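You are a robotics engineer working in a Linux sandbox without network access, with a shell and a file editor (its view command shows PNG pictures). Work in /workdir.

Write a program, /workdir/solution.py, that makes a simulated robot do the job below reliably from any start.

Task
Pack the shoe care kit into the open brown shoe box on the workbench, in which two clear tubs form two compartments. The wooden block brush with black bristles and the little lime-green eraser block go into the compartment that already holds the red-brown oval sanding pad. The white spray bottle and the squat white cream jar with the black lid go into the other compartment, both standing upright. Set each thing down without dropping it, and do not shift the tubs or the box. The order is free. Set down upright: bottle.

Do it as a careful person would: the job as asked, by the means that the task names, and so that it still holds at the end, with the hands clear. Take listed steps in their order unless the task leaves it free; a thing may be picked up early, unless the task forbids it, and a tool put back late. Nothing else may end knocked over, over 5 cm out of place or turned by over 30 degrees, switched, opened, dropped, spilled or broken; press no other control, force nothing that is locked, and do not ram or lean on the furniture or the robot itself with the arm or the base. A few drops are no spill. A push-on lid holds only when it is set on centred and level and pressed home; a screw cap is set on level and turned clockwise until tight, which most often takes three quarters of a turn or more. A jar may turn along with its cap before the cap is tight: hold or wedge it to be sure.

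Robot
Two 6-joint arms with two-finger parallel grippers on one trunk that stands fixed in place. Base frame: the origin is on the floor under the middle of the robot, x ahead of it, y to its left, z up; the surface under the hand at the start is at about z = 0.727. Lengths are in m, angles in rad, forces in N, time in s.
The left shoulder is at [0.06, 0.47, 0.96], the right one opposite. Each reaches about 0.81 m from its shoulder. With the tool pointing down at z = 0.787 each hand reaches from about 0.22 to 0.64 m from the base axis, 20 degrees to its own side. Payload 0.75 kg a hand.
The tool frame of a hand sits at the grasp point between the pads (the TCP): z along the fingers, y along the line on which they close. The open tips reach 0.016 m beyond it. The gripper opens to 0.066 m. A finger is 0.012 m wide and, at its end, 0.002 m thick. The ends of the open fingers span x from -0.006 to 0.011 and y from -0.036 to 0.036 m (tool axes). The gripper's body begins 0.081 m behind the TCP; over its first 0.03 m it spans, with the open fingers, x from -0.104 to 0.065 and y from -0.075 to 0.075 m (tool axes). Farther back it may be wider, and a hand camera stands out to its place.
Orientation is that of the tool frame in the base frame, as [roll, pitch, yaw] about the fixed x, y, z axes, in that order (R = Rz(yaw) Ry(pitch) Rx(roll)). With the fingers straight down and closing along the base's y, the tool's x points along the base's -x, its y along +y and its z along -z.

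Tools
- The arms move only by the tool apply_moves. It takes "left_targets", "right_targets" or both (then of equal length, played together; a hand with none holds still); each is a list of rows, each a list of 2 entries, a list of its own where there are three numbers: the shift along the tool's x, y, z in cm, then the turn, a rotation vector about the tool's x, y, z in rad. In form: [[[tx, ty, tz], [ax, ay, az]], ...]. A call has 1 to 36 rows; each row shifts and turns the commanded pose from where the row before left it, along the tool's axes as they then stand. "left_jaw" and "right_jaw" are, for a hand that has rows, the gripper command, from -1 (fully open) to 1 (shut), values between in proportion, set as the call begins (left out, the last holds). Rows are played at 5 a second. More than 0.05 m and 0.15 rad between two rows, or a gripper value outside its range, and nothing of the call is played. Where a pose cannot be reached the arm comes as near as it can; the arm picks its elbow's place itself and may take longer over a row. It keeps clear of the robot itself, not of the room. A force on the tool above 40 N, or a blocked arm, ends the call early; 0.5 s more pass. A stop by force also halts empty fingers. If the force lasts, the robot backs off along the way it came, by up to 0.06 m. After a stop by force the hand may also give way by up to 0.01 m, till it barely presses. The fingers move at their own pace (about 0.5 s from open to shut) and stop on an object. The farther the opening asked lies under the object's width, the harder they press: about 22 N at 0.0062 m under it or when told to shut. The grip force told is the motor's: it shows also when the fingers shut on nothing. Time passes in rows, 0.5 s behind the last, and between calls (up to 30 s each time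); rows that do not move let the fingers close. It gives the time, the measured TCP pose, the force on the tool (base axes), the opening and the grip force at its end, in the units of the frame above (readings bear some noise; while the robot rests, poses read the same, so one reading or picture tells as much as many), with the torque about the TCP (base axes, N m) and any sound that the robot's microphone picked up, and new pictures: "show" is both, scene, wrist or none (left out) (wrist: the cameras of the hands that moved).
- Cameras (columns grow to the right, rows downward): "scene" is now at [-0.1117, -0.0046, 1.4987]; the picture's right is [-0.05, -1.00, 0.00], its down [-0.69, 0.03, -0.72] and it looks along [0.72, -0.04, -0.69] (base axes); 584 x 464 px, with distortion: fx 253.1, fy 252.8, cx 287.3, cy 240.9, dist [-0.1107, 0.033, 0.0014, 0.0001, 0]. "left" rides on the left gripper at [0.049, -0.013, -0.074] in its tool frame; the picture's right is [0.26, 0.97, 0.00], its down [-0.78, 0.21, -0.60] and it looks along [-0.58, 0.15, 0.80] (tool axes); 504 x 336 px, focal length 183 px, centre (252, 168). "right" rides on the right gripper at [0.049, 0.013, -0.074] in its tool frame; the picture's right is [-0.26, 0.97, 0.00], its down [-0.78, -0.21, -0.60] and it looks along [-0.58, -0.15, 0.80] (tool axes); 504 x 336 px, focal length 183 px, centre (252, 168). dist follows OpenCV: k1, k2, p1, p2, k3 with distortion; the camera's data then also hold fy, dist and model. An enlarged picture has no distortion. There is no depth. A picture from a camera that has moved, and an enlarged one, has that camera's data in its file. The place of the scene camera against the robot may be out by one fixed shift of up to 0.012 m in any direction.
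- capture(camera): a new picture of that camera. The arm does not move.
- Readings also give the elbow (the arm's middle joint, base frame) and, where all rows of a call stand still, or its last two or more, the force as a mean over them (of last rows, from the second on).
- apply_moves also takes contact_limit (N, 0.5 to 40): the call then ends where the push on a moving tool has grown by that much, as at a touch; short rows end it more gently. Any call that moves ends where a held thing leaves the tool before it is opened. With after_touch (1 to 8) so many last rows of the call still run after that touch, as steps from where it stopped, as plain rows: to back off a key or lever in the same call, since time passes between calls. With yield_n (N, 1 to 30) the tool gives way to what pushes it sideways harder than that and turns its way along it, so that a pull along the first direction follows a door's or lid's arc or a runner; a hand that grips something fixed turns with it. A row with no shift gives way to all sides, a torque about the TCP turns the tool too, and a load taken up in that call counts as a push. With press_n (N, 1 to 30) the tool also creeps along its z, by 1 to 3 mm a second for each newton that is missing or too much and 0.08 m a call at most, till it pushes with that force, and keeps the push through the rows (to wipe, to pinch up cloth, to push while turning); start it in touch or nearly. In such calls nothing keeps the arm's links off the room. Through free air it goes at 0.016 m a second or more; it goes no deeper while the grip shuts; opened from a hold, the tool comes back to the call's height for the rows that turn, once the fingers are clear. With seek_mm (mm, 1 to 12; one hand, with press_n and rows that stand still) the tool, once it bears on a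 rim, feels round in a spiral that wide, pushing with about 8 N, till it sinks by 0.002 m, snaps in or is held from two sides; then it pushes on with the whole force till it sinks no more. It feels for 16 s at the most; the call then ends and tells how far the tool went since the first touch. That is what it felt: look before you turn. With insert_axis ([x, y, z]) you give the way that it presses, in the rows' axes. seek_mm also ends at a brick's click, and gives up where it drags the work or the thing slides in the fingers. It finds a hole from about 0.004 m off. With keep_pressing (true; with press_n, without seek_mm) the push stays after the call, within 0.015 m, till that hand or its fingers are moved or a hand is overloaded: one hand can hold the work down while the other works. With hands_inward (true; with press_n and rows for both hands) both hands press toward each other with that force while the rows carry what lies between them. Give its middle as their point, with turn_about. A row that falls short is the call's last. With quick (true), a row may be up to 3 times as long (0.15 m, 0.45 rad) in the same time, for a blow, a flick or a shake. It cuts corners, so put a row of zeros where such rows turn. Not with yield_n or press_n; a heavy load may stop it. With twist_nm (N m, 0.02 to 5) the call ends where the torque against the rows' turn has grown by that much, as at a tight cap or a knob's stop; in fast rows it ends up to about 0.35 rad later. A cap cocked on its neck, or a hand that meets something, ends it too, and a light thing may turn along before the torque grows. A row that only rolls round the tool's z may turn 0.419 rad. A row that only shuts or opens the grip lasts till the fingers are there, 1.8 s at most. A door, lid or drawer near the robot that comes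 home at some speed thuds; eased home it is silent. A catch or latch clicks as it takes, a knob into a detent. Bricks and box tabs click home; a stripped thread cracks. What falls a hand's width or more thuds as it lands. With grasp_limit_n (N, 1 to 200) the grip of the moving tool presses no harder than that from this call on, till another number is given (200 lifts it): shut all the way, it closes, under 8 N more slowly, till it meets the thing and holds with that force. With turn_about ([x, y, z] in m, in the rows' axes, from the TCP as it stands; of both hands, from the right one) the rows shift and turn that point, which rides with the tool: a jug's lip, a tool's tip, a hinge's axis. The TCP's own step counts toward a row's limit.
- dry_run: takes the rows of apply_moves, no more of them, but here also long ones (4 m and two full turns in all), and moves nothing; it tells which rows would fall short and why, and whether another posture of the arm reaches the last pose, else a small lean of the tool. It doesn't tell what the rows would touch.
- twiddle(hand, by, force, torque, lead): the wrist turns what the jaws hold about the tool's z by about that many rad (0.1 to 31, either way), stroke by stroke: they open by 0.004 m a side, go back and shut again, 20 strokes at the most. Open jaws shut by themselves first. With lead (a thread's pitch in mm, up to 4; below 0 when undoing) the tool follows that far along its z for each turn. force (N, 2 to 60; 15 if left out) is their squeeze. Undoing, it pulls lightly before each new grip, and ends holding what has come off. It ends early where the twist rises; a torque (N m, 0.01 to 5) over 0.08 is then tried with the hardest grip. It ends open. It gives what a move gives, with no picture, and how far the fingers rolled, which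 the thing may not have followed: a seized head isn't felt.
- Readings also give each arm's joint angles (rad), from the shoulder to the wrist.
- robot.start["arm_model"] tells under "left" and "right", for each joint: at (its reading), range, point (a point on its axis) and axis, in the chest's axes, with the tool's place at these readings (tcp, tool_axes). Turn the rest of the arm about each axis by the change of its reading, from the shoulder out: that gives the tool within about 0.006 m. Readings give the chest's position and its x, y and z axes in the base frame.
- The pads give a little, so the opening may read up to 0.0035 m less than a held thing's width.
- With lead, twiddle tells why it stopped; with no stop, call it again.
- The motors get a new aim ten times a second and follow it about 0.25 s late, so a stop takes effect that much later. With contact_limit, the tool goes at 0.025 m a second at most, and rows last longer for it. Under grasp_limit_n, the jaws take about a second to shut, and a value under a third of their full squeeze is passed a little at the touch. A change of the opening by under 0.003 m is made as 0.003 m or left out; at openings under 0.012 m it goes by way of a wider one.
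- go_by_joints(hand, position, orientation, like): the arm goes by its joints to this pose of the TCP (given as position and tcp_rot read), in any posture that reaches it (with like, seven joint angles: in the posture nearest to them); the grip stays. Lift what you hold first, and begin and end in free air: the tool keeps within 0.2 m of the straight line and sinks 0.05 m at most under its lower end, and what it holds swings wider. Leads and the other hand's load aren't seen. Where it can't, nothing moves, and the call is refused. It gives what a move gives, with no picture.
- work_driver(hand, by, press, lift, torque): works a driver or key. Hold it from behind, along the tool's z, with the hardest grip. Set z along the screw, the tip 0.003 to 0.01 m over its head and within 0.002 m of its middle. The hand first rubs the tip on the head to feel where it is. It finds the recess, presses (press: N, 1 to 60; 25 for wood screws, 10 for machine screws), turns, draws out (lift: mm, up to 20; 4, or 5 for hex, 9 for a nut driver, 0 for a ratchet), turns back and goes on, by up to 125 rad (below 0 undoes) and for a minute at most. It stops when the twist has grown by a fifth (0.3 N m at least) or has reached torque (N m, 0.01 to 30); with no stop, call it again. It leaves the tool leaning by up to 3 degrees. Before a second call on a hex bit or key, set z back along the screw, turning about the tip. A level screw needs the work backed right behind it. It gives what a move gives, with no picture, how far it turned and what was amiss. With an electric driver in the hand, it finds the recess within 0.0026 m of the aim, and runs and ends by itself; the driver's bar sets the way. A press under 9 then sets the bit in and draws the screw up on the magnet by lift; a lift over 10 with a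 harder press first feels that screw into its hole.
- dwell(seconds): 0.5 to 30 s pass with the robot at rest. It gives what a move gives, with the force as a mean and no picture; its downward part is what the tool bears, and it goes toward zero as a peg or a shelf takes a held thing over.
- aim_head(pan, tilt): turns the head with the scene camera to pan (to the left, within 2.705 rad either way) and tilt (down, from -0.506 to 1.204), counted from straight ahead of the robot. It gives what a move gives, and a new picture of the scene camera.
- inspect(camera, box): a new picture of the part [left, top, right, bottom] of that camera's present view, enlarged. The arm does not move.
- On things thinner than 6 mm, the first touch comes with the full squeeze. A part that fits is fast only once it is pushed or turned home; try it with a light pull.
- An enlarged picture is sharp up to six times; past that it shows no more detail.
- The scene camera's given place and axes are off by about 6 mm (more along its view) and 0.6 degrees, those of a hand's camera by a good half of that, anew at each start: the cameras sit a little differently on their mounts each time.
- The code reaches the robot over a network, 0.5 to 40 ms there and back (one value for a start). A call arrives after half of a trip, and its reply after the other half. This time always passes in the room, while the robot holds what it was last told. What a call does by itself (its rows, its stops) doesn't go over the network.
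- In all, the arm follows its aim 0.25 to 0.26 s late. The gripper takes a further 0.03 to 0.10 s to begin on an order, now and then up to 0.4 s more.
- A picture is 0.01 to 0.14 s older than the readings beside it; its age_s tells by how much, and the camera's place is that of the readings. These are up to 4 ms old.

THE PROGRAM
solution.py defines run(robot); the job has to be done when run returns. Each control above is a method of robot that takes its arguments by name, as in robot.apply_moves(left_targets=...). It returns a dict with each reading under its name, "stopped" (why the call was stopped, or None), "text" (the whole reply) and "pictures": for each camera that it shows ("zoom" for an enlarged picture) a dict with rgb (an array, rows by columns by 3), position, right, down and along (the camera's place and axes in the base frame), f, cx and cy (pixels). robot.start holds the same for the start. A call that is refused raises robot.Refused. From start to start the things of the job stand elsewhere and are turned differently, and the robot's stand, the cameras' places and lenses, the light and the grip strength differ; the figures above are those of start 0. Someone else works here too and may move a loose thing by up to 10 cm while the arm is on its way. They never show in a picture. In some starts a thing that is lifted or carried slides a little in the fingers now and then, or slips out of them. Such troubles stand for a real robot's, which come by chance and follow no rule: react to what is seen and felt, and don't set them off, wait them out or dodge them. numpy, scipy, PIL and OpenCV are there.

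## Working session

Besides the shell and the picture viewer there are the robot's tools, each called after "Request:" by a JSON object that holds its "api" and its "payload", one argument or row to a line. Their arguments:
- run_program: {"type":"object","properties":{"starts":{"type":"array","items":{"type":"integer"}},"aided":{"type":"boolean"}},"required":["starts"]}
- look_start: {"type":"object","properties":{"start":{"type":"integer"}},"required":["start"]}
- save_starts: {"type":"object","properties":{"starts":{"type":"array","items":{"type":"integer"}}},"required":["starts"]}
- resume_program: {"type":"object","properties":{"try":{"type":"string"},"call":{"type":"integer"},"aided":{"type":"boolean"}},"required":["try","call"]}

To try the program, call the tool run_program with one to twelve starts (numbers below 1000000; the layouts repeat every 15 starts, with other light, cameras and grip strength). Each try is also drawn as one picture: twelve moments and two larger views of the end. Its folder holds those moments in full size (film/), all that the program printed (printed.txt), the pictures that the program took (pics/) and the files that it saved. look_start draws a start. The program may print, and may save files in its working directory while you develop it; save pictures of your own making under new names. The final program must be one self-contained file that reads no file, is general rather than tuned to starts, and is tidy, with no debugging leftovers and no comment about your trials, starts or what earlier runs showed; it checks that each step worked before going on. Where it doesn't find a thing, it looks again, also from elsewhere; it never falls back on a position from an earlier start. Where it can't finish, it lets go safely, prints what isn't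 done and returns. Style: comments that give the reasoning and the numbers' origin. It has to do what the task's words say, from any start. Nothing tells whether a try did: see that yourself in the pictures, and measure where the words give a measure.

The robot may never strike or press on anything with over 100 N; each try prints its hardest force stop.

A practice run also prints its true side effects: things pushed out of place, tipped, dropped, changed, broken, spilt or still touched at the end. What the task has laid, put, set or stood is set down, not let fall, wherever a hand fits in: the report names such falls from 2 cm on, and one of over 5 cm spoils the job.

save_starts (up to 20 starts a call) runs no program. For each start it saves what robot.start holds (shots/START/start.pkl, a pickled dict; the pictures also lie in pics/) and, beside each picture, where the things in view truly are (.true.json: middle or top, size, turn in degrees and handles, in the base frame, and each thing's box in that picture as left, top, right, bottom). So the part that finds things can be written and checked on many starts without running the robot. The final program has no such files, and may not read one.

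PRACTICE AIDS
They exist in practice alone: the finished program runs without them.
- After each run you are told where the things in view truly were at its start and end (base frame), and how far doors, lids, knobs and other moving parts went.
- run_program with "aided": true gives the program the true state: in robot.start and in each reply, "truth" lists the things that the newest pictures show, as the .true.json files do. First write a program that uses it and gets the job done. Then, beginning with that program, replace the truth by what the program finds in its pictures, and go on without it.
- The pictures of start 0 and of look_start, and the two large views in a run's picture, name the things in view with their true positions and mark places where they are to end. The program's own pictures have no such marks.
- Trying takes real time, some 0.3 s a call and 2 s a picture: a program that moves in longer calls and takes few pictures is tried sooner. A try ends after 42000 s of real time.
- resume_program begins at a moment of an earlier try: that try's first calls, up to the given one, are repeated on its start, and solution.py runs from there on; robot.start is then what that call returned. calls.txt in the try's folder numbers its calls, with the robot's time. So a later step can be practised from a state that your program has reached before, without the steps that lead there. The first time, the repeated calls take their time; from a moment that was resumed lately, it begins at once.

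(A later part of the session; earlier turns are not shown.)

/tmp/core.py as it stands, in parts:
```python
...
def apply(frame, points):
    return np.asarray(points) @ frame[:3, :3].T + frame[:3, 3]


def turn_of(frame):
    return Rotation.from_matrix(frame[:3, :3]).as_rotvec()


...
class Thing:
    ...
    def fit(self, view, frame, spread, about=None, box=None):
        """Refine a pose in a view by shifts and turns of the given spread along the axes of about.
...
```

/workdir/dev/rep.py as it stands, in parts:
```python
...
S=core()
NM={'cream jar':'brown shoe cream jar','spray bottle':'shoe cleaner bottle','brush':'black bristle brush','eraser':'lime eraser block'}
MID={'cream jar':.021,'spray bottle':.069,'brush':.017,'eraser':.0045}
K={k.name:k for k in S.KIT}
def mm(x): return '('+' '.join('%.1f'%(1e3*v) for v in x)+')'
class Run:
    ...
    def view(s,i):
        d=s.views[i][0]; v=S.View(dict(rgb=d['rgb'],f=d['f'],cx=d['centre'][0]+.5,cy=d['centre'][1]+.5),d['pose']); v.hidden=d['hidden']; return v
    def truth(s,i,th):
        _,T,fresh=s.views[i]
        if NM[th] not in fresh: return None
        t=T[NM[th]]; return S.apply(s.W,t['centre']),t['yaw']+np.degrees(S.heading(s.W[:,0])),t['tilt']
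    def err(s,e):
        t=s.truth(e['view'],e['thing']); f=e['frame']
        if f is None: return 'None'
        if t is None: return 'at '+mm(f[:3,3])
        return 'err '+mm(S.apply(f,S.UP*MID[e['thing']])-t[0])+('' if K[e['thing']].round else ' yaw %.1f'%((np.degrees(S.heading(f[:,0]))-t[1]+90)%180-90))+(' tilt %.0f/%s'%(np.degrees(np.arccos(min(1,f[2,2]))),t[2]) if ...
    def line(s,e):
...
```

Request:
{"api": "run_program", "payload": {
  "starts": [0,4,5,7,8,10,13,14],
  "aided": true
}}

```text
start 0: the program ran to its end; ended at 351 s after 220 calls; force stops 0; side effects: none; picture: runs/012_start0/film.png
truly, at the start (base frame, m): brown shoe cream jar middle [0.45, 0.24, 0.748], turned -90.0 degrees; suds box top [0.5, 0.07, 0.735], turned -90.0 degrees; black bristle brush middle [0.464, -0.261, 0.744], turned 32.0 degrees; rinse box top [0.5, -0.07, 0.735], turned -90.0 degrees; lime eraser block middle [0.254, -0.202, 0.731], turned -131.0 degrees; shoe cleaner bottle middle [0.297, 0.087, 0.796], turned 90.0 degrees; shoe cleaner spray button middle [0.297, 0.087, 0.886], slid to -0.0 (shut 0.0, open 0.006); shoe cleaner spray top middle [0.297, 0.087, 0.863], turned 90.0 degrees; cream jar lid middle [0.45, 0.24, 0.766], turned -90.0 degrees; soapy water box middle [0.5, 0.07, 0.76], turned -90.0 degrees; brown shoe box middle [0.5, 0.0, 0.78], turned -90.0 degrees; rinse water box middle [0.5, -0.07, 0.762], turned -90.0 degrees; oval sanding pad middle [0.5, -0.07, 0.737], turned -90.0 degrees
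truly, at the end (base frame, m): brown shoe cream jar middle [0.532, 0.061, 0.756], turned -90.0 degrees; suds box top [0.501, 0.07, 0.735], turned -90.0 degrees; black bristle brush middle [0.503, -0.077, 0.756], turned -1.0 degrees; rinse box top [0.497, -0.07, 0.735], turned -90.0 degrees; lime eraser block middle [0.503, -0.045, 0.744], turned -179.0 degrees; shoe cleaner bottle middle [0.468, 0.074, 0.804], turned 160.0 degrees; brown shoe box lid middle [0.34, -0.53, 0.742], turned -90.0 degrees; black trainer middle [0.533, -0.45, 0.779], turned 90.0 degrees; sponge middle [0.535, -0.705, 0.743]
truly, parts that move: shoe cleaner spray button slides from 0 (shut) to 6 (open) mm: -0 at the start, -0 to -0 on the way, -0 at the end; sneaker tongue turns from 0 (shut) to 115 (open) degrees: 6 at the start, 6 to 6 on the way, 6 at the end
robot time 351 s, 220 calls, cpu 50 s

start 4: the program ran to its end; ended at 393 s after 241 calls; force stops 0; side effects: none; picture: runs/012_start4/film.png
truly, at the start (base frame, m): brown shoe cream jar middle [0.45, 0.24, 0.748], turned -90.0 degrees; suds box top [0.5, 0.07, 0.735], turned -90.0 degrees; black bristle brush middle [0.306, -0.322, 0.744], turned -8.0 degrees; rinse box top [0.5, -0.07, 0.735], turned -90.0 degrees; lime eraser block middle [0.304, -0.178, 0.731], turned 137.0 degrees; shoe cleaner bottle middle [0.291, 0.268, 0.796], turned 8.0 degrees; shoe cleaner spray button middle [0.291, 0.268, 0.886], slid to -0.0 (shut 0.0, open 0.006); shoe cleaner spray top middle [0.291, 0.268, 0.863], turned 8.0 degrees; cream jar lid middle [0.45, 0.24, 0.766], turned -90.0 degrees; rinse water box middle [0.5, -0.07, 0.762], turned -90.0 degrees; soapy water box middle [0.5, 0.07, 0.76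], turned -90.0 degrees; oval sanding pad middle [0.5, -0.07, 0.737], turned -90.0 degrees; brown shoe box middle [0.5, 0.0, 0.78], turned -90.0 degrees; black trainer middle [0.533, -0.45, 0.779], turned 90.0 degrees; brown shoe box lid middle [0.34, -0.53, 0.742], turned -90.0 degrees; black trainer middle [0.638, -0.437, 0.779], turned 91.0 degrees
truly, at the end (base frame, m): brown shoe cream jar middle [0.531, 0.064, 0.756], turned -100.0 degrees; suds box top [0.5, 0.07, 0.735], turned -90.0 degrees; black bristle brush middle [0.502, -0.079, 0.756], turned 0.0 degrees; rinse box top [0.5, -0.07, 0.735], turned -90.0 degrees; lime eraser block middle [0.505, -0.044, 0.744], turned 178.0 degrees; shoe cleaner bottle middle [0.466, 0.073, 0.804], turned 58.0 degrees; brown shoe box lid middle [0.34, -0.53, 0.742], turned -90.0 degrees; black trainer middle [0.533, -0.45, 0.779], turned 90.0 degrees
truly, parts that move: shoe cleaner spray button slides from 0 (shut) to 6 (open) mm: -0 at the start, -0 to -0 on the way, -0 at the end; sneaker tongue turns from 0 (shut) to 115 (open) degrees: 6 at the start, 6 to 6 on the way, 6 at the end
the brush is no longer where it was
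robot time 393 s, 241 calls, cpu 61 s

start 5: the program ran to its end; ended at 357 s after 221 calls; force stops 0; side effects: none; picture: runs/012_start5/film.png
truly, at the start (base frame, m): brown shoe cream jar middle [0.45, 0.19, 0.748], turned -90.0 degrees; suds box top [0.5, 0.02, 0.735], turned -90.0 degrees; black bristle brush middle [0.263, -0.328, 0.744], turned 73.0 degrees; rinse box top [0.5, -0.12, 0.735], turned -90.0 degrees; lime eraser block middle [0.291, -0.098, 0.731], turned 173.0 degrees; shoe cleaner bottle middle [0.329, 0.135, 0.796], turned -168.0 degrees; shoe cleaner spray button middle [0.329, 0.135, 0.886], slid to -0.0 (shut 0.0, open 0.006); shoe cleaner spray top middle [0.329, 0.135, 0.863], turned -168.0 degrees; cream jar lid middle [0.45, 0.19, 0.766], turned -90.0 degrees; soapy water box middle [0.5, 0.02, 0.76], turned -90.0 degrees; brown shoe box middle [0.5, -0.05, 0.78], turned -90.0 degrees; rinse water box middle [0.5, -0.12, 0.762], turned -90.0 degrees; oval sanding pad middle [0.5, -0.12, 0.737], turned -90.0 degrees
truly, at the end (base frame, m): brown shoe cream jar middle [0.532, 0.012, 0.756], turned -80.0 degrees; suds box top [0.5, 0.02, 0.735], turned -90.0 degrees; black bristle brush middle [0.515, -0.129, 0.756], turned 0.0 degrees; rinse box top [0.498, -0.12, 0.735], turned -90.0 degrees; lime eraser block middle [0.5, -0.096, 0.744], turned -180.0 degrees; shoe cleaner bottle middle [0.466, 0.03, 0.804], turned -158.0 degrees; brown shoe box lid middle [0.34, -0.58, 0.742], turned -90.0 degrees; black trainer middle [0.533, -0.5, 0.779], turned 90.0 degrees
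truly, parts that move: shoe cleaner spray button slides from 0 (shut) to 6 (open) mm: -0 at the start, -0 to -0 on the way, -0 at the end; sneaker tongue turns from 0 (shut) to 115 (open) degrees: 6 at the start, 6 to 6 on the way, 6 at the end
robot time 357 s, 221 calls, cpu 60 s

start 7: the program ran to its end; ended at 356 s after 219 calls; force stops 0; side effects: none; picture: runs/012_start7/film.png
truly, at the start (base frame, m): brown shoe cream jar middle [0.45, 0.24, 0.748], turned -90.0 degrees; suds box top [0.5, 0.07, 0.735], turned -90.0 degrees; black bristle brush middle [0.353, -0.247, 0.744], turned 129.0 degrees; rinse box top [0.5, -0.07, 0.735], turned -90.0 degrees; lime eraser block middle [0.314, -0.049, 0.731], turned 151.0 degrees; shoe cleaner bottle middle [0.277, 0.077, 0.796], turned -135.0 degrees; shoe cleaner spray button middle [0.277, 0.077, 0.886], slid to -0.0 (shut 0.0, open 0.006); shoe cleaner spray top middle [0.277, 0.077, 0.863], turned -134.0 degrees; rinse water box middle [0.5, -0.07, 0.762], turned -90.0 degrees; oval sanding pad middle [0.5, -0.07, 0.737], turned -90.0 degrees; brown shoe box middle [0.5, 0.0, 0.78], turned -90.0 degrees; cream jar lid middle [0.45, 0.24, 0.766], turned -90.0 degrees; soapy water box middle [0.5, 0.07, 0.76], turned -90.0 degrees; black trainer middle [0.533, -0.45, 0.779], turned 90.0 degrees; brown shoe box lid middle [0.34, -0.53, 0.742], turned -90.0 degrees; black trainer middle [0.638, -0.437, 0.779], turned 91.0 degrees
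truly, at the end (base frame, m): brown shoe cream jar middle [0.53, 0.063, 0.756], turned -90.0 degrees; suds box top [0.5, 0.07, 0.735], turned -90.0 degrees; black bristle brush middle [0.51, -0.078, 0.756], turned 0.0 degrees; rinse box top [0.498, -0.069, 0.735], turned -90.0 degrees; lime eraser block middle [0.503, -0.045, 0.744], turned -180.0 degrees; shoe cleaner bottle middle [0.463, 0.078, 0.804], turned -85.0 degrees; brown shoe box lid middle [0.34, -0.53, 0.742], turned -90.0 degrees; black trainer middle [0.533, -0.45, 0.779], turned 90.0 degrees
truly, parts that move: shoe cleaner spray button slides from 0 (shut) to 6 (open) mm: -0 at the start, -0 to -0 on the way, -0 at the end; sneaker tongue turns from 0 (shut) to 115 (open) degrees: 6 at the start, 6 to 6 on the way, 6 at the end
robot time 356 s, 219 calls, cpu 53 s

start 8: the program ran to its end; ended at 383 s after 230 calls; force stops 0; side effects: none; picture: runs/012_start8/film.png
truly, at the start (base frame, m): brown shoe cream jar middle [0.45, 0.24, 0.748], turned -90.0 degrees; suds box top [0.5, 0.07, 0.735], turned -90.0 degrees; black bristle brush middle [0.517, -0.231, 0.744], turned -46.0 degrees; rinse box top [0.5, -0.07, 0.735], turned -90.0 degrees; lime eraser block middle [0.309, 0.022, 0.731], turned -6.0 degrees; shoe cleaner bottle middle [0.354, 0.236, 0.796], turned 104.0 degrees; shoe cleaner spray button middle [0.354, 0.236, 0.886], slid to -0.0 (shut 0.0, open 0.006); shoe cleaner spray top middle [0.354, 0.236, 0.863], turned 104.0 degrees; cream jar lid middle [0.45, 0.24, 0.766], turned -90.0 degrees; soapy water box middle [0.5, 0.07, 0.76], turned -90.0 degrees; brown shoe box middle [0.5, 0.0, 0.78], turned -90.0 degrees; rinse water box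 middle [0.5, -0.07, 0.762], turned -90.0 degrees; oval sanding pad middle [0.5, -0.07, 0.737], turned -90.0 degrees; sneaker tongue middle [0.758, 0.067, 0.837], turned to 6.0 degrees (shut 0.0, open 115.0)
truly, at the end (base frame, m): brown shoe cream jar middle [0.532, 0.06, 0.756], turned -10.0 degrees; suds box top [0.501, 0.069, 0.735], turned -90.0 degrees; black bristle brush middle [0.51, -0.081, 0.756], turned 173.0 degrees; rinse box top [0.497, -0.07, 0.735], turned -90.0 degrees; lime eraser block middle [0.502, -0.047, 0.744], turned -1.0 degrees; shoe cleaner bottle middle [0.466, 0.069, 0.804], turned 154.0 degrees; brown shoe box lid middle [0.34, -0.53, 0.742], turned -90.0 degrees; black trainer middle [0.533, -0.45, 0.779], turned 90.0 degrees; sponge middle [0.535, -0.705, 0.743]
truly, parts that move: shoe cleaner spray button slides from 0 (shut) to 6 (open) mm: -0 at the start, -0 to -0 on the way, -0 at the end; sneaker tongue turns from 0 (shut) to 115 (open) degrees: 6 at the start, 6 to 6 on the way, 6 at the end
robot time 383 s, 230 calls, cpu 56 s

start 10: the program ran to its end; ended at 372 s after 228 calls; force stops 0; side effects: none; picture: runs/012_start10/film.png
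truly, at the start (base frame, m): brown shoe cream jar middle [0.45, 0.29, 0.748], turned -90.0 degrees; suds box top [0.5, 0.12, 0.735], turned -90.0 degrees; black bristle brush middle [0.4, -0.243, 0.744], turned 51.0 degrees; rinse box top [0.5, -0.02, 0.735], turned -90.0 degrees; lime eraser block middle [0.307, -0.078, 0.731], turned -46.0 degrees; shoe cleaner bottle middle [0.342, 0.267, 0.796], turned 149.0 degrees; shoe cleaner spray button middle [0.342, 0.267, 0.886], slid to -0.0 (shut 0.0, open 0.006); shoe cleaner spray top middle [0.342, 0.267, 0.863], turned 149.0 degrees; cream jar lid middle [0.45, 0.29, 0.766], turned -90.0 degrees; soapy water box middle [0.5, 0.12, 0.76], turned -90.0 degrees; brown shoe box middle [0.5, 0.05, 0.78], turned -90.0 degrees; rinse water box middle [0.5, -0.02, 0.762], turned -90.0 degrees; oval sanding pad middle [0.5, -0.02, 0.737], turned -90.0 degrees; sneaker tongue middle [0.758, 0.117, 0.837], turned to 6.0 degrees (shut 0.0, open 115.0)
truly, at the end (base frame, m): brown shoe cream jar middle [0.531, 0.123, 0.756], turned 60.0 degrees; suds box top [0.501, 0.119, 0.735], turned -90.0 degrees; black bristle brush middle [0.511, -0.024, 0.756], turned 18.0 degrees; rinse box top [0.499, -0.02, 0.735], turned -90.0 degrees; lime eraser block middle [0.502, 0.006, 0.744], turned 0.0 degrees; shoe cleaner bottle middle [0.469, 0.112, 0.804], turned 9.0 degrees; brown shoe box lid middle [0.34, -0.48, 0.742], turned -90.0 degrees; black trainer middle [0.533, -0.4, 0.779], turned 90.0 degrees; sponge middle [0.535, -0.655, 0.743]
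truly, parts that move: shoe cleaner spray button slides from 0 (shut) to 6 (open) mm: -0 at the start, -0 to -0 on the way, -0 at the end; sneaker tongue turns from 0 (shut) to 115 (open) degrees: 6 at the start, 6 to 6 on the way, 6 at the end
robot time 372 s, 228 calls, cpu 51 s

start 13: the program ran to its end; ended at 357 s after 220 calls; force stops 0; side effects: none; picture: runs/012_start13/film.png
truly, at the start (base frame, m): brown shoe cream jar middle [0.45, 0.24, 0.748], turned -90.0 degrees; suds box top [0.5, 0.07, 0.735], turned -90.0 degrees; black bristle brush middle [0.322, -0.263, 0.744], turned 116.0 degrees; rinse box top [0.5, -0.07, 0.735], turned -90.0 degrees; lime eraser block middle [0.336, -0.079, 0.731], turned -106.0 degrees; shoe cleaner bottle middle [0.355, 0.244, 0.796], turned 38.0 degrees; shoe cleaner spray button middle [0.355, 0.244, 0.886], slid to -0.0 (shut 0.0, open 0.006); shoe cleaner spray top middle [0.355, 0.244, 0.863], turned 38.0 degrees; cream jar lid middle [0.45, 0.24, 0.766], turned -90.0 degrees; rinse water box middle [0.5, -0.07, 0.762], turned -90.0 degrees; brown shoe box middle [0.5, 0.0, 0.78], turned -90.0 degrees; oval sanding pad middle [0.5, -0.07, 0.737], turned -90.0 degrees; soapy water box middle [0.5, 0.07, 0.76], turned -90.0 degrees
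truly, at the end (base frame, m): brown shoe cream jar middle [0.53, 0.061, 0.756], turned -11.0 degrees; suds box top [0.501, 0.069, 0.735], turned -90.0 degrees; black bristle brush middle [0.514, -0.079, 0.756], turned 0.0 degrees; rinse box top [0.497, -0.07, 0.735], turned -90.0 degrees; lime eraser block middle [0.501, -0.048, 0.744], turned -1.0 degrees; shoe cleaner bottle middle [0.467, 0.076, 0.804], turned 67.0 degrees; brown shoe box lid middle [0.34, -0.53, 0.742], turned -90.0 degrees; black trainer middle [0.533, -0.45, 0.779], turned 90.0 degrees
truly, parts that move: shoe cleaner spray button slides from 0 (shut) to 6 (open) mm: -0 at the start, -0 to -0 on the way, -0 at the end; sneaker tongue turns from 0 (shut) to 115 (open) degrees: 6 at the start, 6 to 6 on the way, 6 at the end
robot time 356 s, 220 calls, cpu 51 s

start 14: the program ran to its end; ended at 365 s after 224 calls; force stops 1, the hardest at 40 N; side effects: none; picture: runs/012_start14/film.png
truly, at the start (base frame, m): brown shoe cream jar middle [0.45, 0.24, 0.748], turned -90.0 degrees; suds box top [0.5, 0.07, 0.735], turned -90.0 degrees; black bristle brush middle [0.535, -0.22, 0.744], turned -163.0 degrees; rinse box top [0.5, -0.07, 0.735], turned -90.0 degrees; lime eraser block middle [0.302, -0.119, 0.731], turned -44.0 degrees; shoe cleaner bottle middle [0.363, 0.232, 0.796], turned 4.0 degrees; shoe cleaner spray button middle [0.363, 0.232, 0.886], slid to -0.0 (shut 0.0, open 0.006); shoe cleaner spray top middle [0.363, 0.232, 0.863], turned 4.0 degrees; rinse water box middle [0.5, -0.07, 0.762], turned -90.0 degrees; oval sanding pad middle [0.5, -0.07, 0.737], turned -90.0 degrees; brown shoe box middle [0.5, 0.0, 0.78], turned -90.0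 degrees; cream jar lid middle [0.45, 0.24, 0.766], turned -90.0 degrees; soapy water box middle [0.5, 0.07, 0.76], turned -90.0 degrees
truly, at the end (base frame, m): brown shoe cream jar middle [0.531, 0.063, 0.756], turned -10.0 degrees; suds box top [0.501, 0.07, 0.735], turned -90.0 degrees; black bristle brush middle [0.516, -0.077, 0.756], turned -179.0 degrees; rinse box top [0.501, -0.069, 0.735], turned -90.0 degrees; lime eraser block middle [0.506, -0.043, 0.744], turned 1.0 degrees; shoe cleaner bottle middle [0.467, 0.076, 0.804], turned 34.0 degrees; brown shoe box lid middle [0.34, -0.53, 0.742], turned -90.0 degrees; black trainer middle [0.533, -0.45, 0.779], turned 90.0 degrees
truly, parts that move: shoe cleaner spray button slides from 0 (shut) to 6 (open) mm: -0 at the start, -0 to -0 on the way, -0 at the end; sneaker tongue turns from 0 (shut) to 115 (open) degrees: 6 at the start, 6 to 6 on the way, 6 at the end
robot time 365 s, 224 calls, cpu 54 s
```

```bash
cd /workdir && cat > dev/summ.py <<'E'
import sys; sys.path.insert(0,'/workdir/dev')
from rep import *
import glob,os
for d in sorted(sum([glob.glob('/workdir/runs/'+a+'*') for a in sys.argv[1:]],[])):
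    r=Run(os.path.basename(d)); out=[]; prev=None; cur=None
    for e in r.ev:
        k=e['kind']
        if k=='plan': prev=None; cur=e['thing']
        if k=='inhand':
            dd=e['held']@inv(e['before']); sl=S.apply(dd,[0,0,.01])-[0,0,.01]; t=r.truth(e['view'],e['thing']) if r.W is not None else None
            er=0 if t is None else norm(S.apply(e['frame'],S.UP*MID[e['thing']])-t[0])
            if norm(sl)>.003 or norm(S.turn_of(dd))>.05 or e['q']<.3 or er>.005: out.append('%d %s'%(e['n'],r.line(e)))
        elif k=='trouble' or (k=='call' and r.line(e)): out.append('%d %s %s'%(e['n'],r.line(e)[:150],e['who']))
        elif k=='release' and cur and r.W is not None:
            t=r.views[e['view']][1][NM[cur]]; z=t['foot_top_z'][0]-S.BENCH-K[cur].tub.rest
            if z>.002: out.append('%d release %s high %.3f'%(e['n'],cur,z))
        elif k=='fit' and e['frame'] is not None and r.W is not None:
            t=r.truth(e['view'],e['thing'])
            if t is not None:
                er=norm(S.apply(e['frame'],S.UP*MID[e['thing']])-t[0])
                if (er>.008 and e['q']>.4) or (er<.008 and e['q']<.42 and 'approach' not in e['who']): out.append('%d %s'%(e['n'],r.line(e)))
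            elif e['q']>.42: out.append('%d %s'%(e['n'],r.line(e)))
        elif k=='cal' and e['q']<.68: out.append(r.line(e))
    print('==',r.name); print('\n'.join(out)) if out else None
E
python dev/summ.py 012 011 | cut -c1-230
```

```text
== 011_start11
cal right q0.65 [ 1.   0.6 -0.4 -1.9 -1.1 -1.8] [-11   1   4  -6   4  -1   2   3  -6   3   2   0   3   1]
105 inhand eraser v38 q0.74 err (-3.5 3.9 -0.3) yaw -1.2 tilt 1/1 slide (0.2 0.0 2.6) [-0.2  0.7  0.2]
139 TROUBLE the brush is no longer where it was ['track', 'take', 'pack']
167 extra right hand out of reach, approached as far as the arm can: row 1 (row 1: the arm can't take that pose from this posture; short by 0.006 m and 0. ['call', 'move', 'descend', 'take']
168 extra right hand out of reach, approached as far as the arm can: row 1 (row 1: the arm can't take that pose from this posture; short by 0.007 m and 0. ['call', 'move', 'descend', 'take']
168 TROUBLE the fingers do not get down beside the brush ['take', 'pack']
192 extra right hand out of reach, approached as far as the arm can: row 1 (row 1: the arm can't take that pose from this posture; short by 0.006 m and 0. ['call', 'move', 'descend', 'take']
217 extra right hand out of reach, approached as far as the arm can: row 7 (row 7: the arm is stretched; short by 0.01 m and 0.0 rad) ['call', 'move', 'let_go', 'pack']
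== 011_start12
101 TROUBLE the eraser is no longer where it was ['track', 'take', 'pack']
135 inhand eraser v51 q0.27 err (-1.2 1.4 -0.2) yaw 1.0 tilt 15/15 slide (-0.1 0.6 -0.0) [-0.1  0.  -0.2]
182 extra stops so far: 1, the hardest at 40 N | stopped in row 3 (right hand): the force on the tool passed its limit at 40 N (the readings are from afte ['call', 'move', 'travel', 'carry']
== 011_start2
cal left q0.67 [ 0.1  0.2 -0.2  0.6 -0.  -5.9] [-9  3  3 -1 -2 -2  6  8  0  9 -2 17  5  1]
42 fit brush v21 q0.53 err (-11.2 4.3 0.1) yaw 6.2 confirm<approach
112 inhand eraser v40 q0.83 err (-2.7 3.4 -2.5) yaw -0.1 tilt 3/3 slide (-2.1 0.0 2.5) [-0.2  0.2  0.3]
== 011_start3
98 TROUBLE the eraser is no longer where it was ['track', 'take', 'pack']
== 011_start6
cal left q0.68 [ 0.9  0.1 -0.  -3.1 -0.2 -1.1] [-2  4  1  4 -5 -1  0 -4  5  4 -2  3 -6  0]
cal right q0.67 [ 1.1  0.4 -0.1 -3.5 -0.5 -3.2] [-7  5  1 -8 -2 -3  0  2 -1  5  3  4 -1  1]
197 inhand spray bottle v62 q0.63 err (-1.7 -2.3 0.1) tilt 3/1 slide (0.4 -1.2 -1.2) [ 2.3  2.5 -0.4]
== 011_start9
== 012_start0
== 012_start10
cal right q0.64 [ 0.3  0.7 -0.6 -0.4 -2.  -1.8] [-7 -1  4  2  6  1  3  0 -5  6  1  1 -5  3]
== 012_start13
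42 fit brush v21 q0.66 err (-4.5 -9.4 0.2) yaw -1.7 confirm<approach
112 inhand eraser v40 q0.80 err (-1.9 4.4 -2.2) yaw -0.1 slide (-0.3 -0.0 2.5) [-0.   0.2  0. ]
== 012_start14
65 extra stops so far: 1, the hardest at 40 N | stopped in row 3 (left hand): the force on the tool passed its limit at 40 N (the readings are from after ['call', 'move', 'descend', 'carry']
== 012_start4
107 inhand eraser v39 q0.54 err (-0.6 5.5 -1.0) yaw 1.2 tilt 0/5 slide (1.9 -0.5 4.1) [ 1.   0.  -2.3]
140 fit brush v48 q0.35 err (1.4 -2.0 0.1) yaw 0.0 confirm<track
143 fit brush v49 q0.29 err (1.4 -1.5 0.4) yaw -1.0 confirm<track
143 TROUBLE the brush is no longer where it was ['track', 'take', 'pack']
161 fit brush v55 q0.36 err (1.4 -2.1 0.1) yaw -0.1 confirm<track
164 fit brush v56 q0.32 err (1.4 -1.3 0.7) yaw -0.7 confirm<track
172 inhand brush v57 q0.81 err (0.9 -0.8 3.4) yaw 0.5 tilt 1/1 slide (-0.5 0.3 -4.3) [-0.   0.6 -0.7]
== 012_start5
== 012_start7
cal right q0.68 [-0.1 -0.1  0.1  0.6  0.6  1.5] [ 0  7 -8 -7  2 -5  3  2 -2  5  1  8 -5  2]
== 012_start8
37 fit cream jar v16 q0.42 err (33.6 -305.7 0.0) seek_by_head<survey
121 inhand eraser v42 q0.69 err (-2.1 4.8 -2.4) yaw -0.0 tilt 3/3 slide (-0.7 0.0 2.5) [-0.   0.   0.1]
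```

```bash
cd /workdir && python dev/rep.py 012_start4 all 86 190 | cut -c1-330; python dev/rep.py 012_start4 pics 38 39 48 49
```

```text
88 PLAN eraser right c0.37 lean 15 {'width': 0.034, 'z': 0.0, 'ahead': 0.0, 'yaw': 1.5707963267948966, 'cost': 0.0}
89 travel: 942[0 0 1] 
90 fit eraser v35 q0.70 err (0.5 -0.8 0.5) yaw -0.7 confirm<approach
90 fit brush v35 q0.65 err (1.5 -2.0 0.1) yaw -1.2 confirm<approach
91 travel: 942[-2 -1 -1] 
92 gap r 54 -> 54.0
93 take: 816[2 1 2] 801[0 1 1] 
95 fit eraser v36 q0.75 err (0.5 0.3 0.5) yaw -0.3 confirm<track
96 take: 780[0 0 0] 765[0 -1 -1] 
98 fit eraser v37 q0.76 err (0.9 0.8 0.5) yaw -0.4 confirm<track
99 take: 760[2 2 2] 756[-1 0 0] 750[0 -1 1] 746[0 0 5] 
103 gap r 0 -> 31.1
104 carry: 769[-1 0 -5] 
105 inhand eraser v38 q0.84 err (1.2 -0.3 1.4) yaw 1.5 tilt 5/0 slide (2.4 -0.4 3.6) [ 0.9 -0.  -2. ]
105 final eraser (500.5 -43.7 743.5) yaw -0 tilt 0 clear (11.0 15.5 17.8 11.5)
106 travel: 872[0 0 0] 
107 inhand eraser v39 q0.54 err (-0.6 5.5 -1.0) yaw 1.2 tilt 0/5 slide (1.9 -0.5 4.1) [ 1.   0.  -2.3]
107 final eraser (500.5 -43.7 743.5) yaw -0 tilt 0 clear (11.5 15.4 17.2 11.5)
109 carry: 855[1 1 4] 835[0 0 1] 815[0 1 1] 795[-1 0 -1] 
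113 inhand eraser v41 q0.52 err (-0.6 4.7 -0.0) yaw 1.5 tilt 0/4 slide (1.9 -0.5 3.6) [ 1.1  0.  -2.4]
114 lower: 787[2 -1 2] 775[0 0 -1] 767[-1 0 -2] 763[-1 0 -1] 760[1 2 1] 757[1 2 3] 754[2 2 5] 
121 SHIFT oval sanding pad(2.0 2.0)
121 release [(' block', [0.504, -0.045, 0.744], 0.739, 1)]
122 let_go: 759[0 0 0] 
123 gap r 41 -> 40.8
124 let_go: 786[-2 -2 -8] 816[0 0 -2] 942[-4 -3 -1] 
127 gap r 66 -> 65.9
128 inspect_tub: 941[-1 -1 -3] 
129 fit eraser v43 q0.70 err (-0.4 1.2 -0.5) yaw -0.3 confirm<inspect_tub
133 PLAN brush right c0.51 lean 10 {'width': 0.036, 'z': 0.021, 'ahead': 0.0, 'yaw': 0.0, 'cost': 0.0}
134 travel: 942[0 -1 2] 
135 fit brush v47 q0.62 err (3.2 -2.8 0.1) yaw 0.6 confirm<approach
136 travel: 942[-1 -1 -3] 
137 gap r 56 -> 55.9
138 take: 841[2 1 2] 826[1 0 0] 
140 fit brush v48 q0.35 err (1.4 -2.0 0.1) yaw 0.0 confirm<track
141 take: 805[0 0 0] 790[1 0 0] 
143 fit brush v49 q0.29 err (1.4 -1.5 0.4) yaw -1.0 confirm<track
143 TROUBLE the brush is no longer where it was
144 release [(' block', [0.504, -0.045, 0.744], 0.739, 0)]
145 let_go: 791[0 0 0] 
146 gap r 63 -> 62.9
147 let_go: 815[0 0 -2] 845[0 -1 -1] 942[0 0 0] 
150 gap r 66 -> 65.9
154 PLAN brush right c0.51 lean 10 {'width': 0.036, 'z': 0.021, 'ahead': 0.0, 'yaw': 0.0, 'cost': 0.0}
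155 travel: 942[0 0 1] 
156 fit brush v54 q0.63 err (3.4 -2.5 0.1) yaw 0.4 confirm<approach
157 travel: 942[-1 0 -1] 
158 gap r 56 -> 55.9
159 take: 841[2 0 2] 826[1 1 0] 
161 fit brush v55 q0.36 err (1.4 -2.1 0.1) yaw -0.1 confirm<track
162 take: 805[0 0 0] 790[1 0 0] 
164 fit brush v56 q0.32 err (1.4 -1.3 0.7) yaw -0.7 confirm<track
165 take: 785[-1 -1 0] 781[0 1 0] 780[0 0 0] 769[0 0 0] 765[0 0 0] 
170 gap r 0 -> 35.1
171 carry: 784[-2 -3 -3] 
172 inhand brush v57 q0.81 err (0.9 -0.8 3.4) yaw 0.5 tilt 1/1 slide (-0.5 0.3 -4.3) [-0.   0.6 -0.7]
172 final brush (506.5 -76.0 757.8) yaw -0 tilt 6 clear (7.7 19.1 19.4 9.6)
173 travel: 886[0 0 18] 
174 inhand brush v58 q0.76 err (0.1 2.2 0.9) yaw -0.3 tilt 5/5 slide (-0.6 0.2 -3.6) [ 0.3 -0.1 -0.4]
174 final brush (500.5 -76.0 757.7) yaw -0 tilt 6 clear (8.2 19.6 14.7 9.5)
176 carry: 870[1 1 -8] 850[-2 -1 -10] 830[1 0 4] 810[0 0 1] 
180 inhand brush v60 q0.74 err (-0.8 1.2 1.0) yaw 0.1 tilt 6/6 slide (0.1 0.3 -3.6) [ 0.4 -0.3 -0.6]
181 lower: 802[0 0 1] 790[0 0 0] 782[1 0 0] 778[1 0 -1] 775[1 0 1] 772[1 1 4] 
187 release [(' brush', [0.502, -0.077, 0.758], 0.739, 5)]
188 let_go: 775[0 0 0] 
189 gap r 43 -> 42.9
190 let_go: 801[1 0 -5] 
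```

View /tmp/o.png

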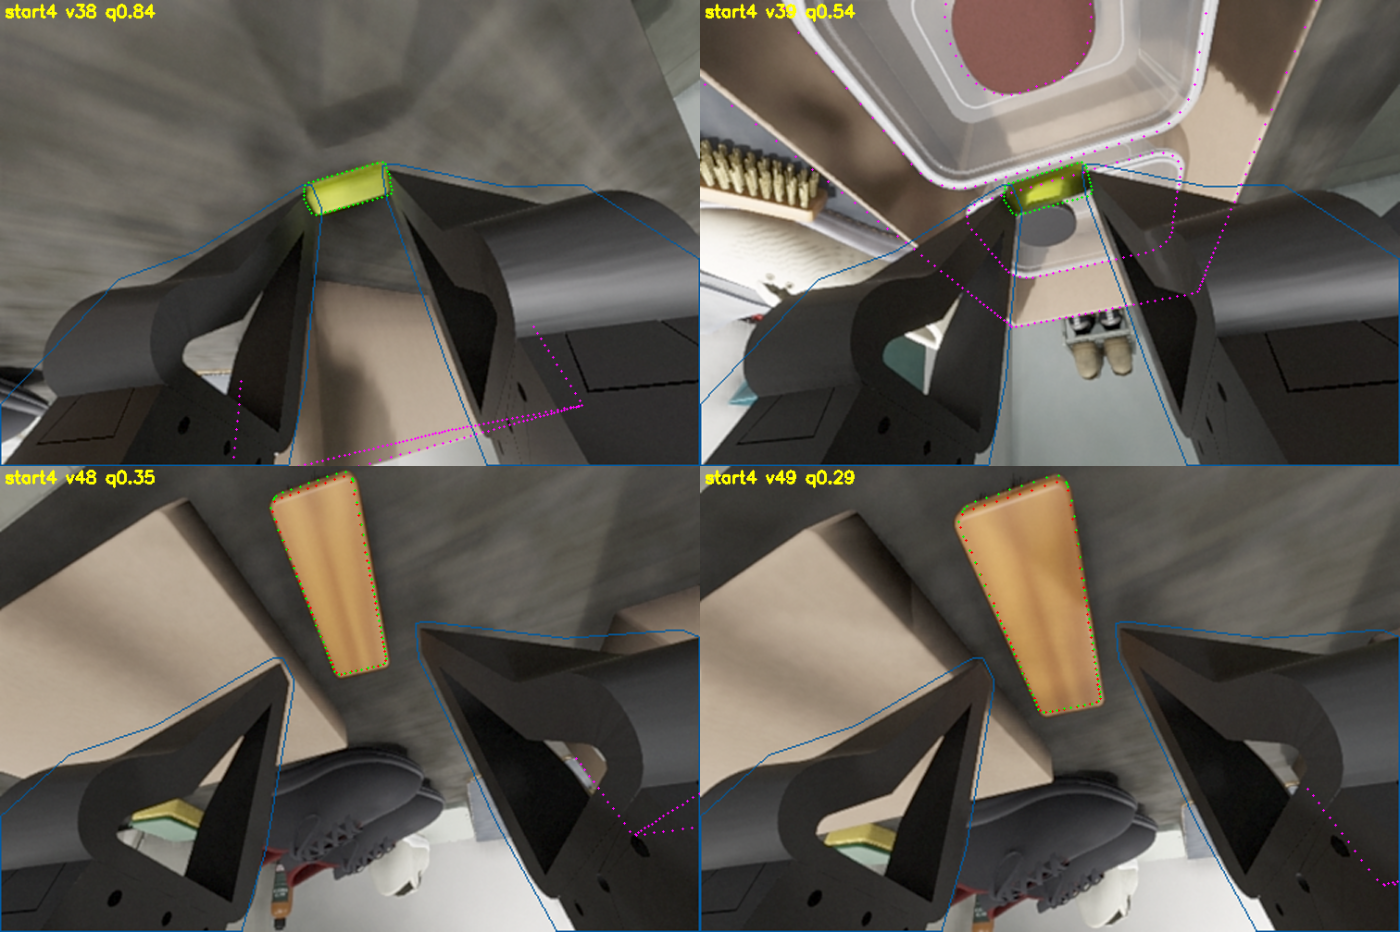

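```bash
cd /workdir && cat > /tmp/a.py <<'E'
import sys; sys.path.insert(0,'dev')
from rep import *
import glob,os
for d in sorted(glob.glob('runs/01[12]_*')):
    r=Run(os.path.basename(d)); o=''; lastmove=None
    for e in r.ev:
        if e['kind']=='plan': o+='\n   '+e['thing'][-6:].ljust(7)
        if e['kind']=='fit' and 'track' in e['who'] and e['q']>.25:
            v=r.view(e['view']); th=K[e['thing']]
            f,q=th.fit(v,e['frame'],(.01,.01,.005,.003,.003,1e-4 if th.round else .2),box=r.box)
            t=r.truth(e['view'],e['thing'])
            o+=' q%.2f>%.2f %s'%(e['q'],q,mm(S.apply(f,S.UP*MID[e['thing']])-t[0]) if t else '')
        if e['kind']=='move': lastmove=e
        if e['kind']=='gap' and e['want']==0: o+=' stall %.1f'%((lastmove['pose']-lastmove['goal'])[2,3]*1e3); first=True
        if e['kind']=='inhand' and first: o+=' IH '+r.err(e)[4:22]; first=False
    print(r.name,'\n'.join(l for l in o.split('\n') if 'eraser' in l or 'brush' in l or l=='' or r.name[-1] in '04'))
E
python /tmp/a.py
```

```text
011_start11 
   eraser  q0.75>0.78 (-2.7 0.8 3.7) q0.77>0.78 (-3.5 2.9 0.1) stall 2.6 IH (-3.5 3.9 -0.3) ya
   brush  
   brush   q0.60>0.70 (-2.0 0.6 2.6) q0.71>0.76 (-1.7 1.2 2.0)
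   brush   q0.59>0.70 (-2.0 0.4 3.1) q0.69>0.77 (-2.6 0.4 2.6) stall 3.2 IH (-1.5 1.4 0.9) yaw
011_start12 
   eraser  q0.74>0.74 (-2.7 1.2 1.7)
   eraser  q0.73>0.73 (-1.1 1.0 0.1) q0.83>0.85 (-0.9 1.3 -0.7) stall -0.1 IH (-2.5 2.1 -0.5) ya
   brush   q0.61>0.67 (-1.5 0.7 1.9) q0.67>0.69 (-2.3 1.2 0.6) stall 0.0 IH (-2.5 1.0 0.5) yaw
011_start2 
   eraser  q0.79>0.82 (-3.0 0.5 1.5) q0.83>0.85 (-2.9 0.4 1.6) stall 0.8 IH (-4.0 0.1 -0.3) ya
   brush   q0.62>0.64 (-1.8 0.6 1.4) q0.71>0.72 (-1.7 1.5 0.4) stall -0.1 IH (-2.1 1.6 0.6) yaw
011_start3 
   eraser  q0.71>0.71 (-3.1 0.4 1.4)
   eraser  q0.77>0.76 (-3.6 1.8 0.8) q0.80>0.84 (-3.4 2.0 -0.8) stall 3.1 IH (-3.5 0.0 0.3) yaw
   brush   q0.71>0.73 (-3.7 -2.4 2.6) q0.73>0.73 (-3.2 -0.8 0.1) stall 0.2 IH (-2.9 -0.1 -0.5) y
011_start6 
   eraser  q0.75>0.74 (-2.0 1.7 2.1) q0.88>0.89 (-2.1 1.6 1.4) stall 4.0 IH (-2.4 -0.8 3.4) ya
   brush   q0.59>0.68 (-1.3 0.5 2.3) q0.64>0.68 (-1.4 0.9 1.4) stall -1.0 IH (-1.3 1.6 0.8) yaw
011_start9 
   eraser  q0.51>0.57 (-1.3 -6.2 -4.8) q0.78>0.78 (-3.2 -1.7 1.5) stall 4.6 IH (-3.1 -3.0 0.2) ya
   brush   q0.67>0.78 (0.8 -3.0 3.7) q0.80>0.85 (-0.1 -1.8 1.8) stall 0.2 IH (-1.1 -1.0 1.2) ya
012_start0 
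   am jar  q0.73>0.78 (-1.6 0.1 2.5) q0.80>0.85 (-1.8 0.2 2.1) stall 0.6 IH (-0.9 -0.1 1.8) ti
   eraser  q0.73>0.74 (-1.4 -0.9 3.2) q0.79>0.80 (-2.0 -0.5 1.7) stall 1.3 IH (-2.1 0.9 0.1) yaw
   brush   q0.57>0.62 (0.3 0.3 1.2) q0.64>0.70 (0.0 0.4 1.3) stall -0.5 IH (0.5 0.6 1.4) yaw 
   bottle  q0.56>0.83 (-2.1 -0.7 5.9) q0.60>0.87 (-1.8 -1.1 4.1) stall -0.1 IH (-1.3 -1.3 2.2) ti
012_start10 
   am jar  q0.75>0.76 (0.3 -1.4 0.8) q0.75>0.74 (-0.5 -1.8 0.7) stall -0.4 IH (-0.3 -2.0 -0.7)
   eraser  q0.72>0.80 (-2.1 -0.1 3.7) q0.73>0.80 (-1.9 -0.1 2.7) stall 2.9 IH (-0.1 1.3 0.1) yaw
   brush   q0.56>0.69 (-1.9 -0.4 3.5) q0.62>0.66 (-1.6 0.2 2.1) stall -0.8 IH (-1.5 1.5 1.7) yaw
   bottle  q0.70>0.79 (0.2 -0.2 3.3) q0.79>0.81 (0.2 -0.3 1.9) stall -0.6 IH (0.7 -0.7 -0.8)
012_start13 
   eraser  q0.78>0.80 (-0.0 -0.7 -0.6) q0.79>0.81 (0.7 -1.0 -1.3) stall 1.2 IH (-0.0 -0.8 -0.6) y
   brush   q0.64>0.74 (0.4 -1.3 2.4) q0.70>0.79 (0.0 -1.0 2.1) stall 0.7 IH (-0.5 0.4 1.3) yaw
012_start14 
   am jar  q0.71>0.75 (-1.9 0.4 1.6) q0.75>0.75 (-1.7 0.4 1.1) stall 1.1 IH (-2.4 0.0 -0.3)
   eraser  q0.78>0.81 (-1.4 1.1 2.1) q0.80>0.79 (-1.8 1.2 1.6) stall 0.9 IH (-0.1 1.3 -0.4) ya
   brush   q0.66>0.66 (-0.1 0.7 0.2) q0.71>0.72 (-0.6 0.8 0.3) stall 1.8 IH (-0.6 2.2 0.5) yaw
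   bottle  q0.68>0.85 (-1.2 -0.4 3.5) q0.82>0.87 (-1.0 -0.6 1.8) stall 0.5 IH (-1.2 -0.6 0.4)
012_start4 
   am jar  q0.70>0.79 (-0.1 -1.4 2.9) q0.64>0.78 (-0.1 -1.5 2.6) stall 0.5 IH (0.8 -1.5 1.7) til
   eraser  q0.75>0.82 (-0.5 -1.2 4.0) q0.76>0.84 (-0.1 -0.9 3.3) stall 5.1 IH (1.2 -0.3 1.4) yaw
   brush   q0.35>0.66 (1.1 -1.0 4.2) q0.29>0.67 (1.1 -1.0 3.7)
   brush   q0.36>0.66 (1.1 -1.0 4.1) q0.32>0.68 (1.1 -1.0 3.5) stall -0.3 IH (0.9 -0.8 3.4) yaw
   bottle  q0.60>0.81 (0.7 1.8 4.7) q0.58>0.79 (0.9 1.5 3.8) stall 0.4 IH (0.7 0.8 2.1)
012_start5 
   eraser  q0.73>0.75 (-1.8 1.2 3.0) q0.73>0.74 (0.5 4.4 -3.3) stall 1.8 IH (-0.8 2.6 -0.0) ya
   brush   q0.61>0.67 (-0.8 0.9 2.1) q0.69>0.73 (-0.7 0.7 2.0) stall -0.2 IH (-2.2 1.2 3.0) yaw
012_start7 
   eraser  q0.76>0.82 (-2.5 0.6 3.7) q0.76>0.84 (-2.3 0.8 2.6) stall 2.5 IH (-0.8 1.6 0.5) yaw
   brush   q0.57>0.67 (-0.5 -0.1 3.2) q0.64>0.73 (-1.0 0.3 2.7) stall -0.7 IH (-1.3 -0.3 2.3) ya
012_start8 
   eraser  q0.74>0.73 (-2.0 1.3 1.7) q0.74>0.74 (-2.2 1.3 0.6) stall 0.9 IH (-1.3 1.6 -0.2) ya
   brush   q0.59>0.66 (-0.1 1.6 1.9) q0.67>0.72 (-0.7 1.6 1.6) stall 0.3 IH (-0.0 1.9 1.4) yaw
```

```bash
cd /workdir && cat > /tmp/a.py <<'E'
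import sys; sys.path.insert(0,'dev')
from rep import *
import glob,os
for nm,a,h in (('012_start14',65,'left'),('011_start12',182,'right')):
    r=Run(nm)
    for e in r.ev:
        if a-2<=e['n']<=a+4:
            if e['kind']=='move': print(e['n'],'goal',e['goal'][:3,3].round(3),'miss',mm((e['pose']-e['goal'])[:3,3]))
            if e['kind']=='call' and e['name']=='apply_moves': print(e['n'],'   ',e['reply'][h+'_position'],e['reply'][h+'_joint angles'][3],e['reply'][h+'_contact_force'],len(e['args'][h+'_targets']),e['reply']['stopped'])
A=[]
for d in sorted(glob.glob('runs/01[12]_*')):
    r=Run(os.path.basename(d)); o=[]
    for e in r.ev:
        if e['kind']=='plan': o.append([e['thing'][-3:],round(np.degrees(e['lean'])),9,0])
        if e['kind']=='call' and e['name']=='apply_moves':
            h='left' if 'left_targets' in e['args'] else 'right'; A.append((e['reply'][h+'_joint angles'][3],norm(e['reply'][h+'_contact_force'])))
            if o and ('carry' in e['who'] or 'lower' in e['who']): o[-1][2]=min(o[-1][2],A[-1][0]); o[-1][3]=max(o[-1][3],round(A[-1][1]))
    print(r.name,o)
A=np.array(A)
for lo in np.arange(.2,1.6,.1):
    m=(A[:,0]>=lo)&(A[:,0]<lo+.1)
    if m.any(): print('%.1f n%d'%(lo,m.sum()),np.percentile(A[m,1],[50,90,100]).round())
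E
python /tmp/a.py
```

```text
65     [0.5263, 0.0661, 0.8753] 0.646 [-24.1, 20.5, -4.7] 5 stopped in row 3 (left hand): the force on the tool passed its limit at 40 N (the readings are from after the stop); the commanded pose is now the measured one
66     [0.5286, 0.063, 0.878] 0.724 [30.8, -26.3, -0.4] 3 None
66 goal [0.537 0.066 0.871] miss (2.1 -2.2 6.8)
67     [0.5283, 0.0637, 0.8595] 0.761 [7.1, -7.2, 5.5] 5 None
67 goal [0.537 0.066 0.851] miss (1.6 -1.6 8.2)
68     [0.5278, 0.0641, 0.8349] 0.801 [1.3, -1.2, 4.2] 5 None
68 goal [0.537 0.066 0.831] miss (1.0 -1.2 3.6)
69     [0.5284, 0.0641, 0.8141] 0.813 [7.0, -6.3, 3.9] 4 None
69 goal [0.537 0.066 0.811] miss (1.4 -1.3 2.9)
181     [0.4922, -0.0669, 0.9088] 0.504 [1.3, 1.1, 3.4] 36 None
182     [0.4913, -0.0676, 0.8893] 0.588 [16.8, 15.6, 3.8] 3 stopped in row 3 (right hand): the force on the tool passed its limit at 40 N (the readings are from after the stop); the commanded pose is now the measured one
183     [0.4925, -0.0661, 0.8974] 0.565 [-3.6, -2.9, -1.0] 3 None
183 goal [ 0.493 -0.073  0.891] miss (0.1 0.3 4.8)
186     [0.4983, -0.0624, 0.882] 0.661 [27.5, 25.6, 1.4] 5 None
186 goal [ 0.497 -0.069  0.872] miss (1.7 1.0 8.5)
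011_start11 [['jar', 25, 0.651, 22], ['ser', 20, 0.56, 22], ['ush', 25, 9, 0], ['ush', 25, 9, 0], ['ush', 25, 0.454, 31], ['tle', 10, 0.592, 37]]
011_start12 [['jar', 15, 0.759, 28], ['ser', 10, 9, 0], ['ser', 25, 0.59, 33], ['ush', 5, 0.504, 38], ['tle', 5, 0.696, 25]]
011_start2 [['jar', 20, 0.565, 32], ['ser', 15, 1.026, 20], ['ush', 5, 0.871, 25], ['tle', 10, 0.592, 37]]
011_start3 [['jar', 10, 0.515, 30], ['ser', 15, 9, 0], ['ser', 15, 0.56, 40], ['ush', 25, 0.583, 35], ['tle', 5, 0.782, 23]]
011_start6 [['jar', 15, 1.03, 23], ['ser', 15, 0.738, 33], ['ush', 10, 0.627, 32], ['tle', 5, 1.197, 12]]
011_start9 [['jar', 15, 0.918, 21], ['ser', 20, 0.581, 15], ['ush', 35, 0.545, 36], ['tle', 5, 1.185, 17]]
012_start0 [['jar', 10, 0.656, 31], ['ser', 15, 0.552, 38], ['ush', 10, 0.565, 30], ['tle', 5, 0.771, 29]]
012_start10 [['jar', 15, 0.616, 31], ['ser', 20, 0.571, 29], ['ush', 25, 0.581, 35], ['tle', 5, 0.681, 22]]
012_start13 [['jar', 15, 0.749, 26], ['ser', 15, 0.668, 33], ['ush', 15, 0.599, 35], ['tle', 5, 0.717, 32]]
012_start14 [['jar', 10, 0.534, 41], ['ser', 15, 0.569, 33], ['ush', 15, 0.661, 29], ['tle', 5, 0.773, 26]]
012_start4 [['jar', 15, 0.775, 26], ['ser', 15, 0.639, 31], ['ush', 10, 9, 0], ['ush', 10, 0.565, 37], ['tle', 5, 0.654, 25]]
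012_start5 [['jar', 20, 0.648, 26], ['ser', 10, 1.028, 21], ['ush', 5, 0.817, 23], ['tle', 10, 0.59, 39]]
012_start7 [['jar', 10, 0.552, 32], ['ser', 10, 0.703, 27], ['ush', 10, 0.567, 31], ['tle', 5, 0.789, 24]]
012_start8 [['jar', 10, 0.646, 31], ['ser', 10, 0.698, 25], ['ush', 10, 0.677, 26], ['tle', 5, 0.742, 20]]
0.2 n2 [ 9. 11. 11.]
0.3 n7 [13. 18. 22.]
0.4 n77 [23. 35. 37.]
0.5 n40 [15. 35. 37.]
0.6 n144 [10. 31. 40.]
0.7 n344 [10. 30. 41.]
0.8 n184 [10. 29. 35.]
0.9 n143 [ 9. 28. 32.]
1.0 n96 [12. 24. 27.]
1.1 n29 [14. 24. 25.]
1.2 n52 [15. 22. 25.]
1.3 n37 [ 8. 19. 20.]
1.4 n47 [17. 22. 23.]
1.5 n73 [13. 19. 22.]
```

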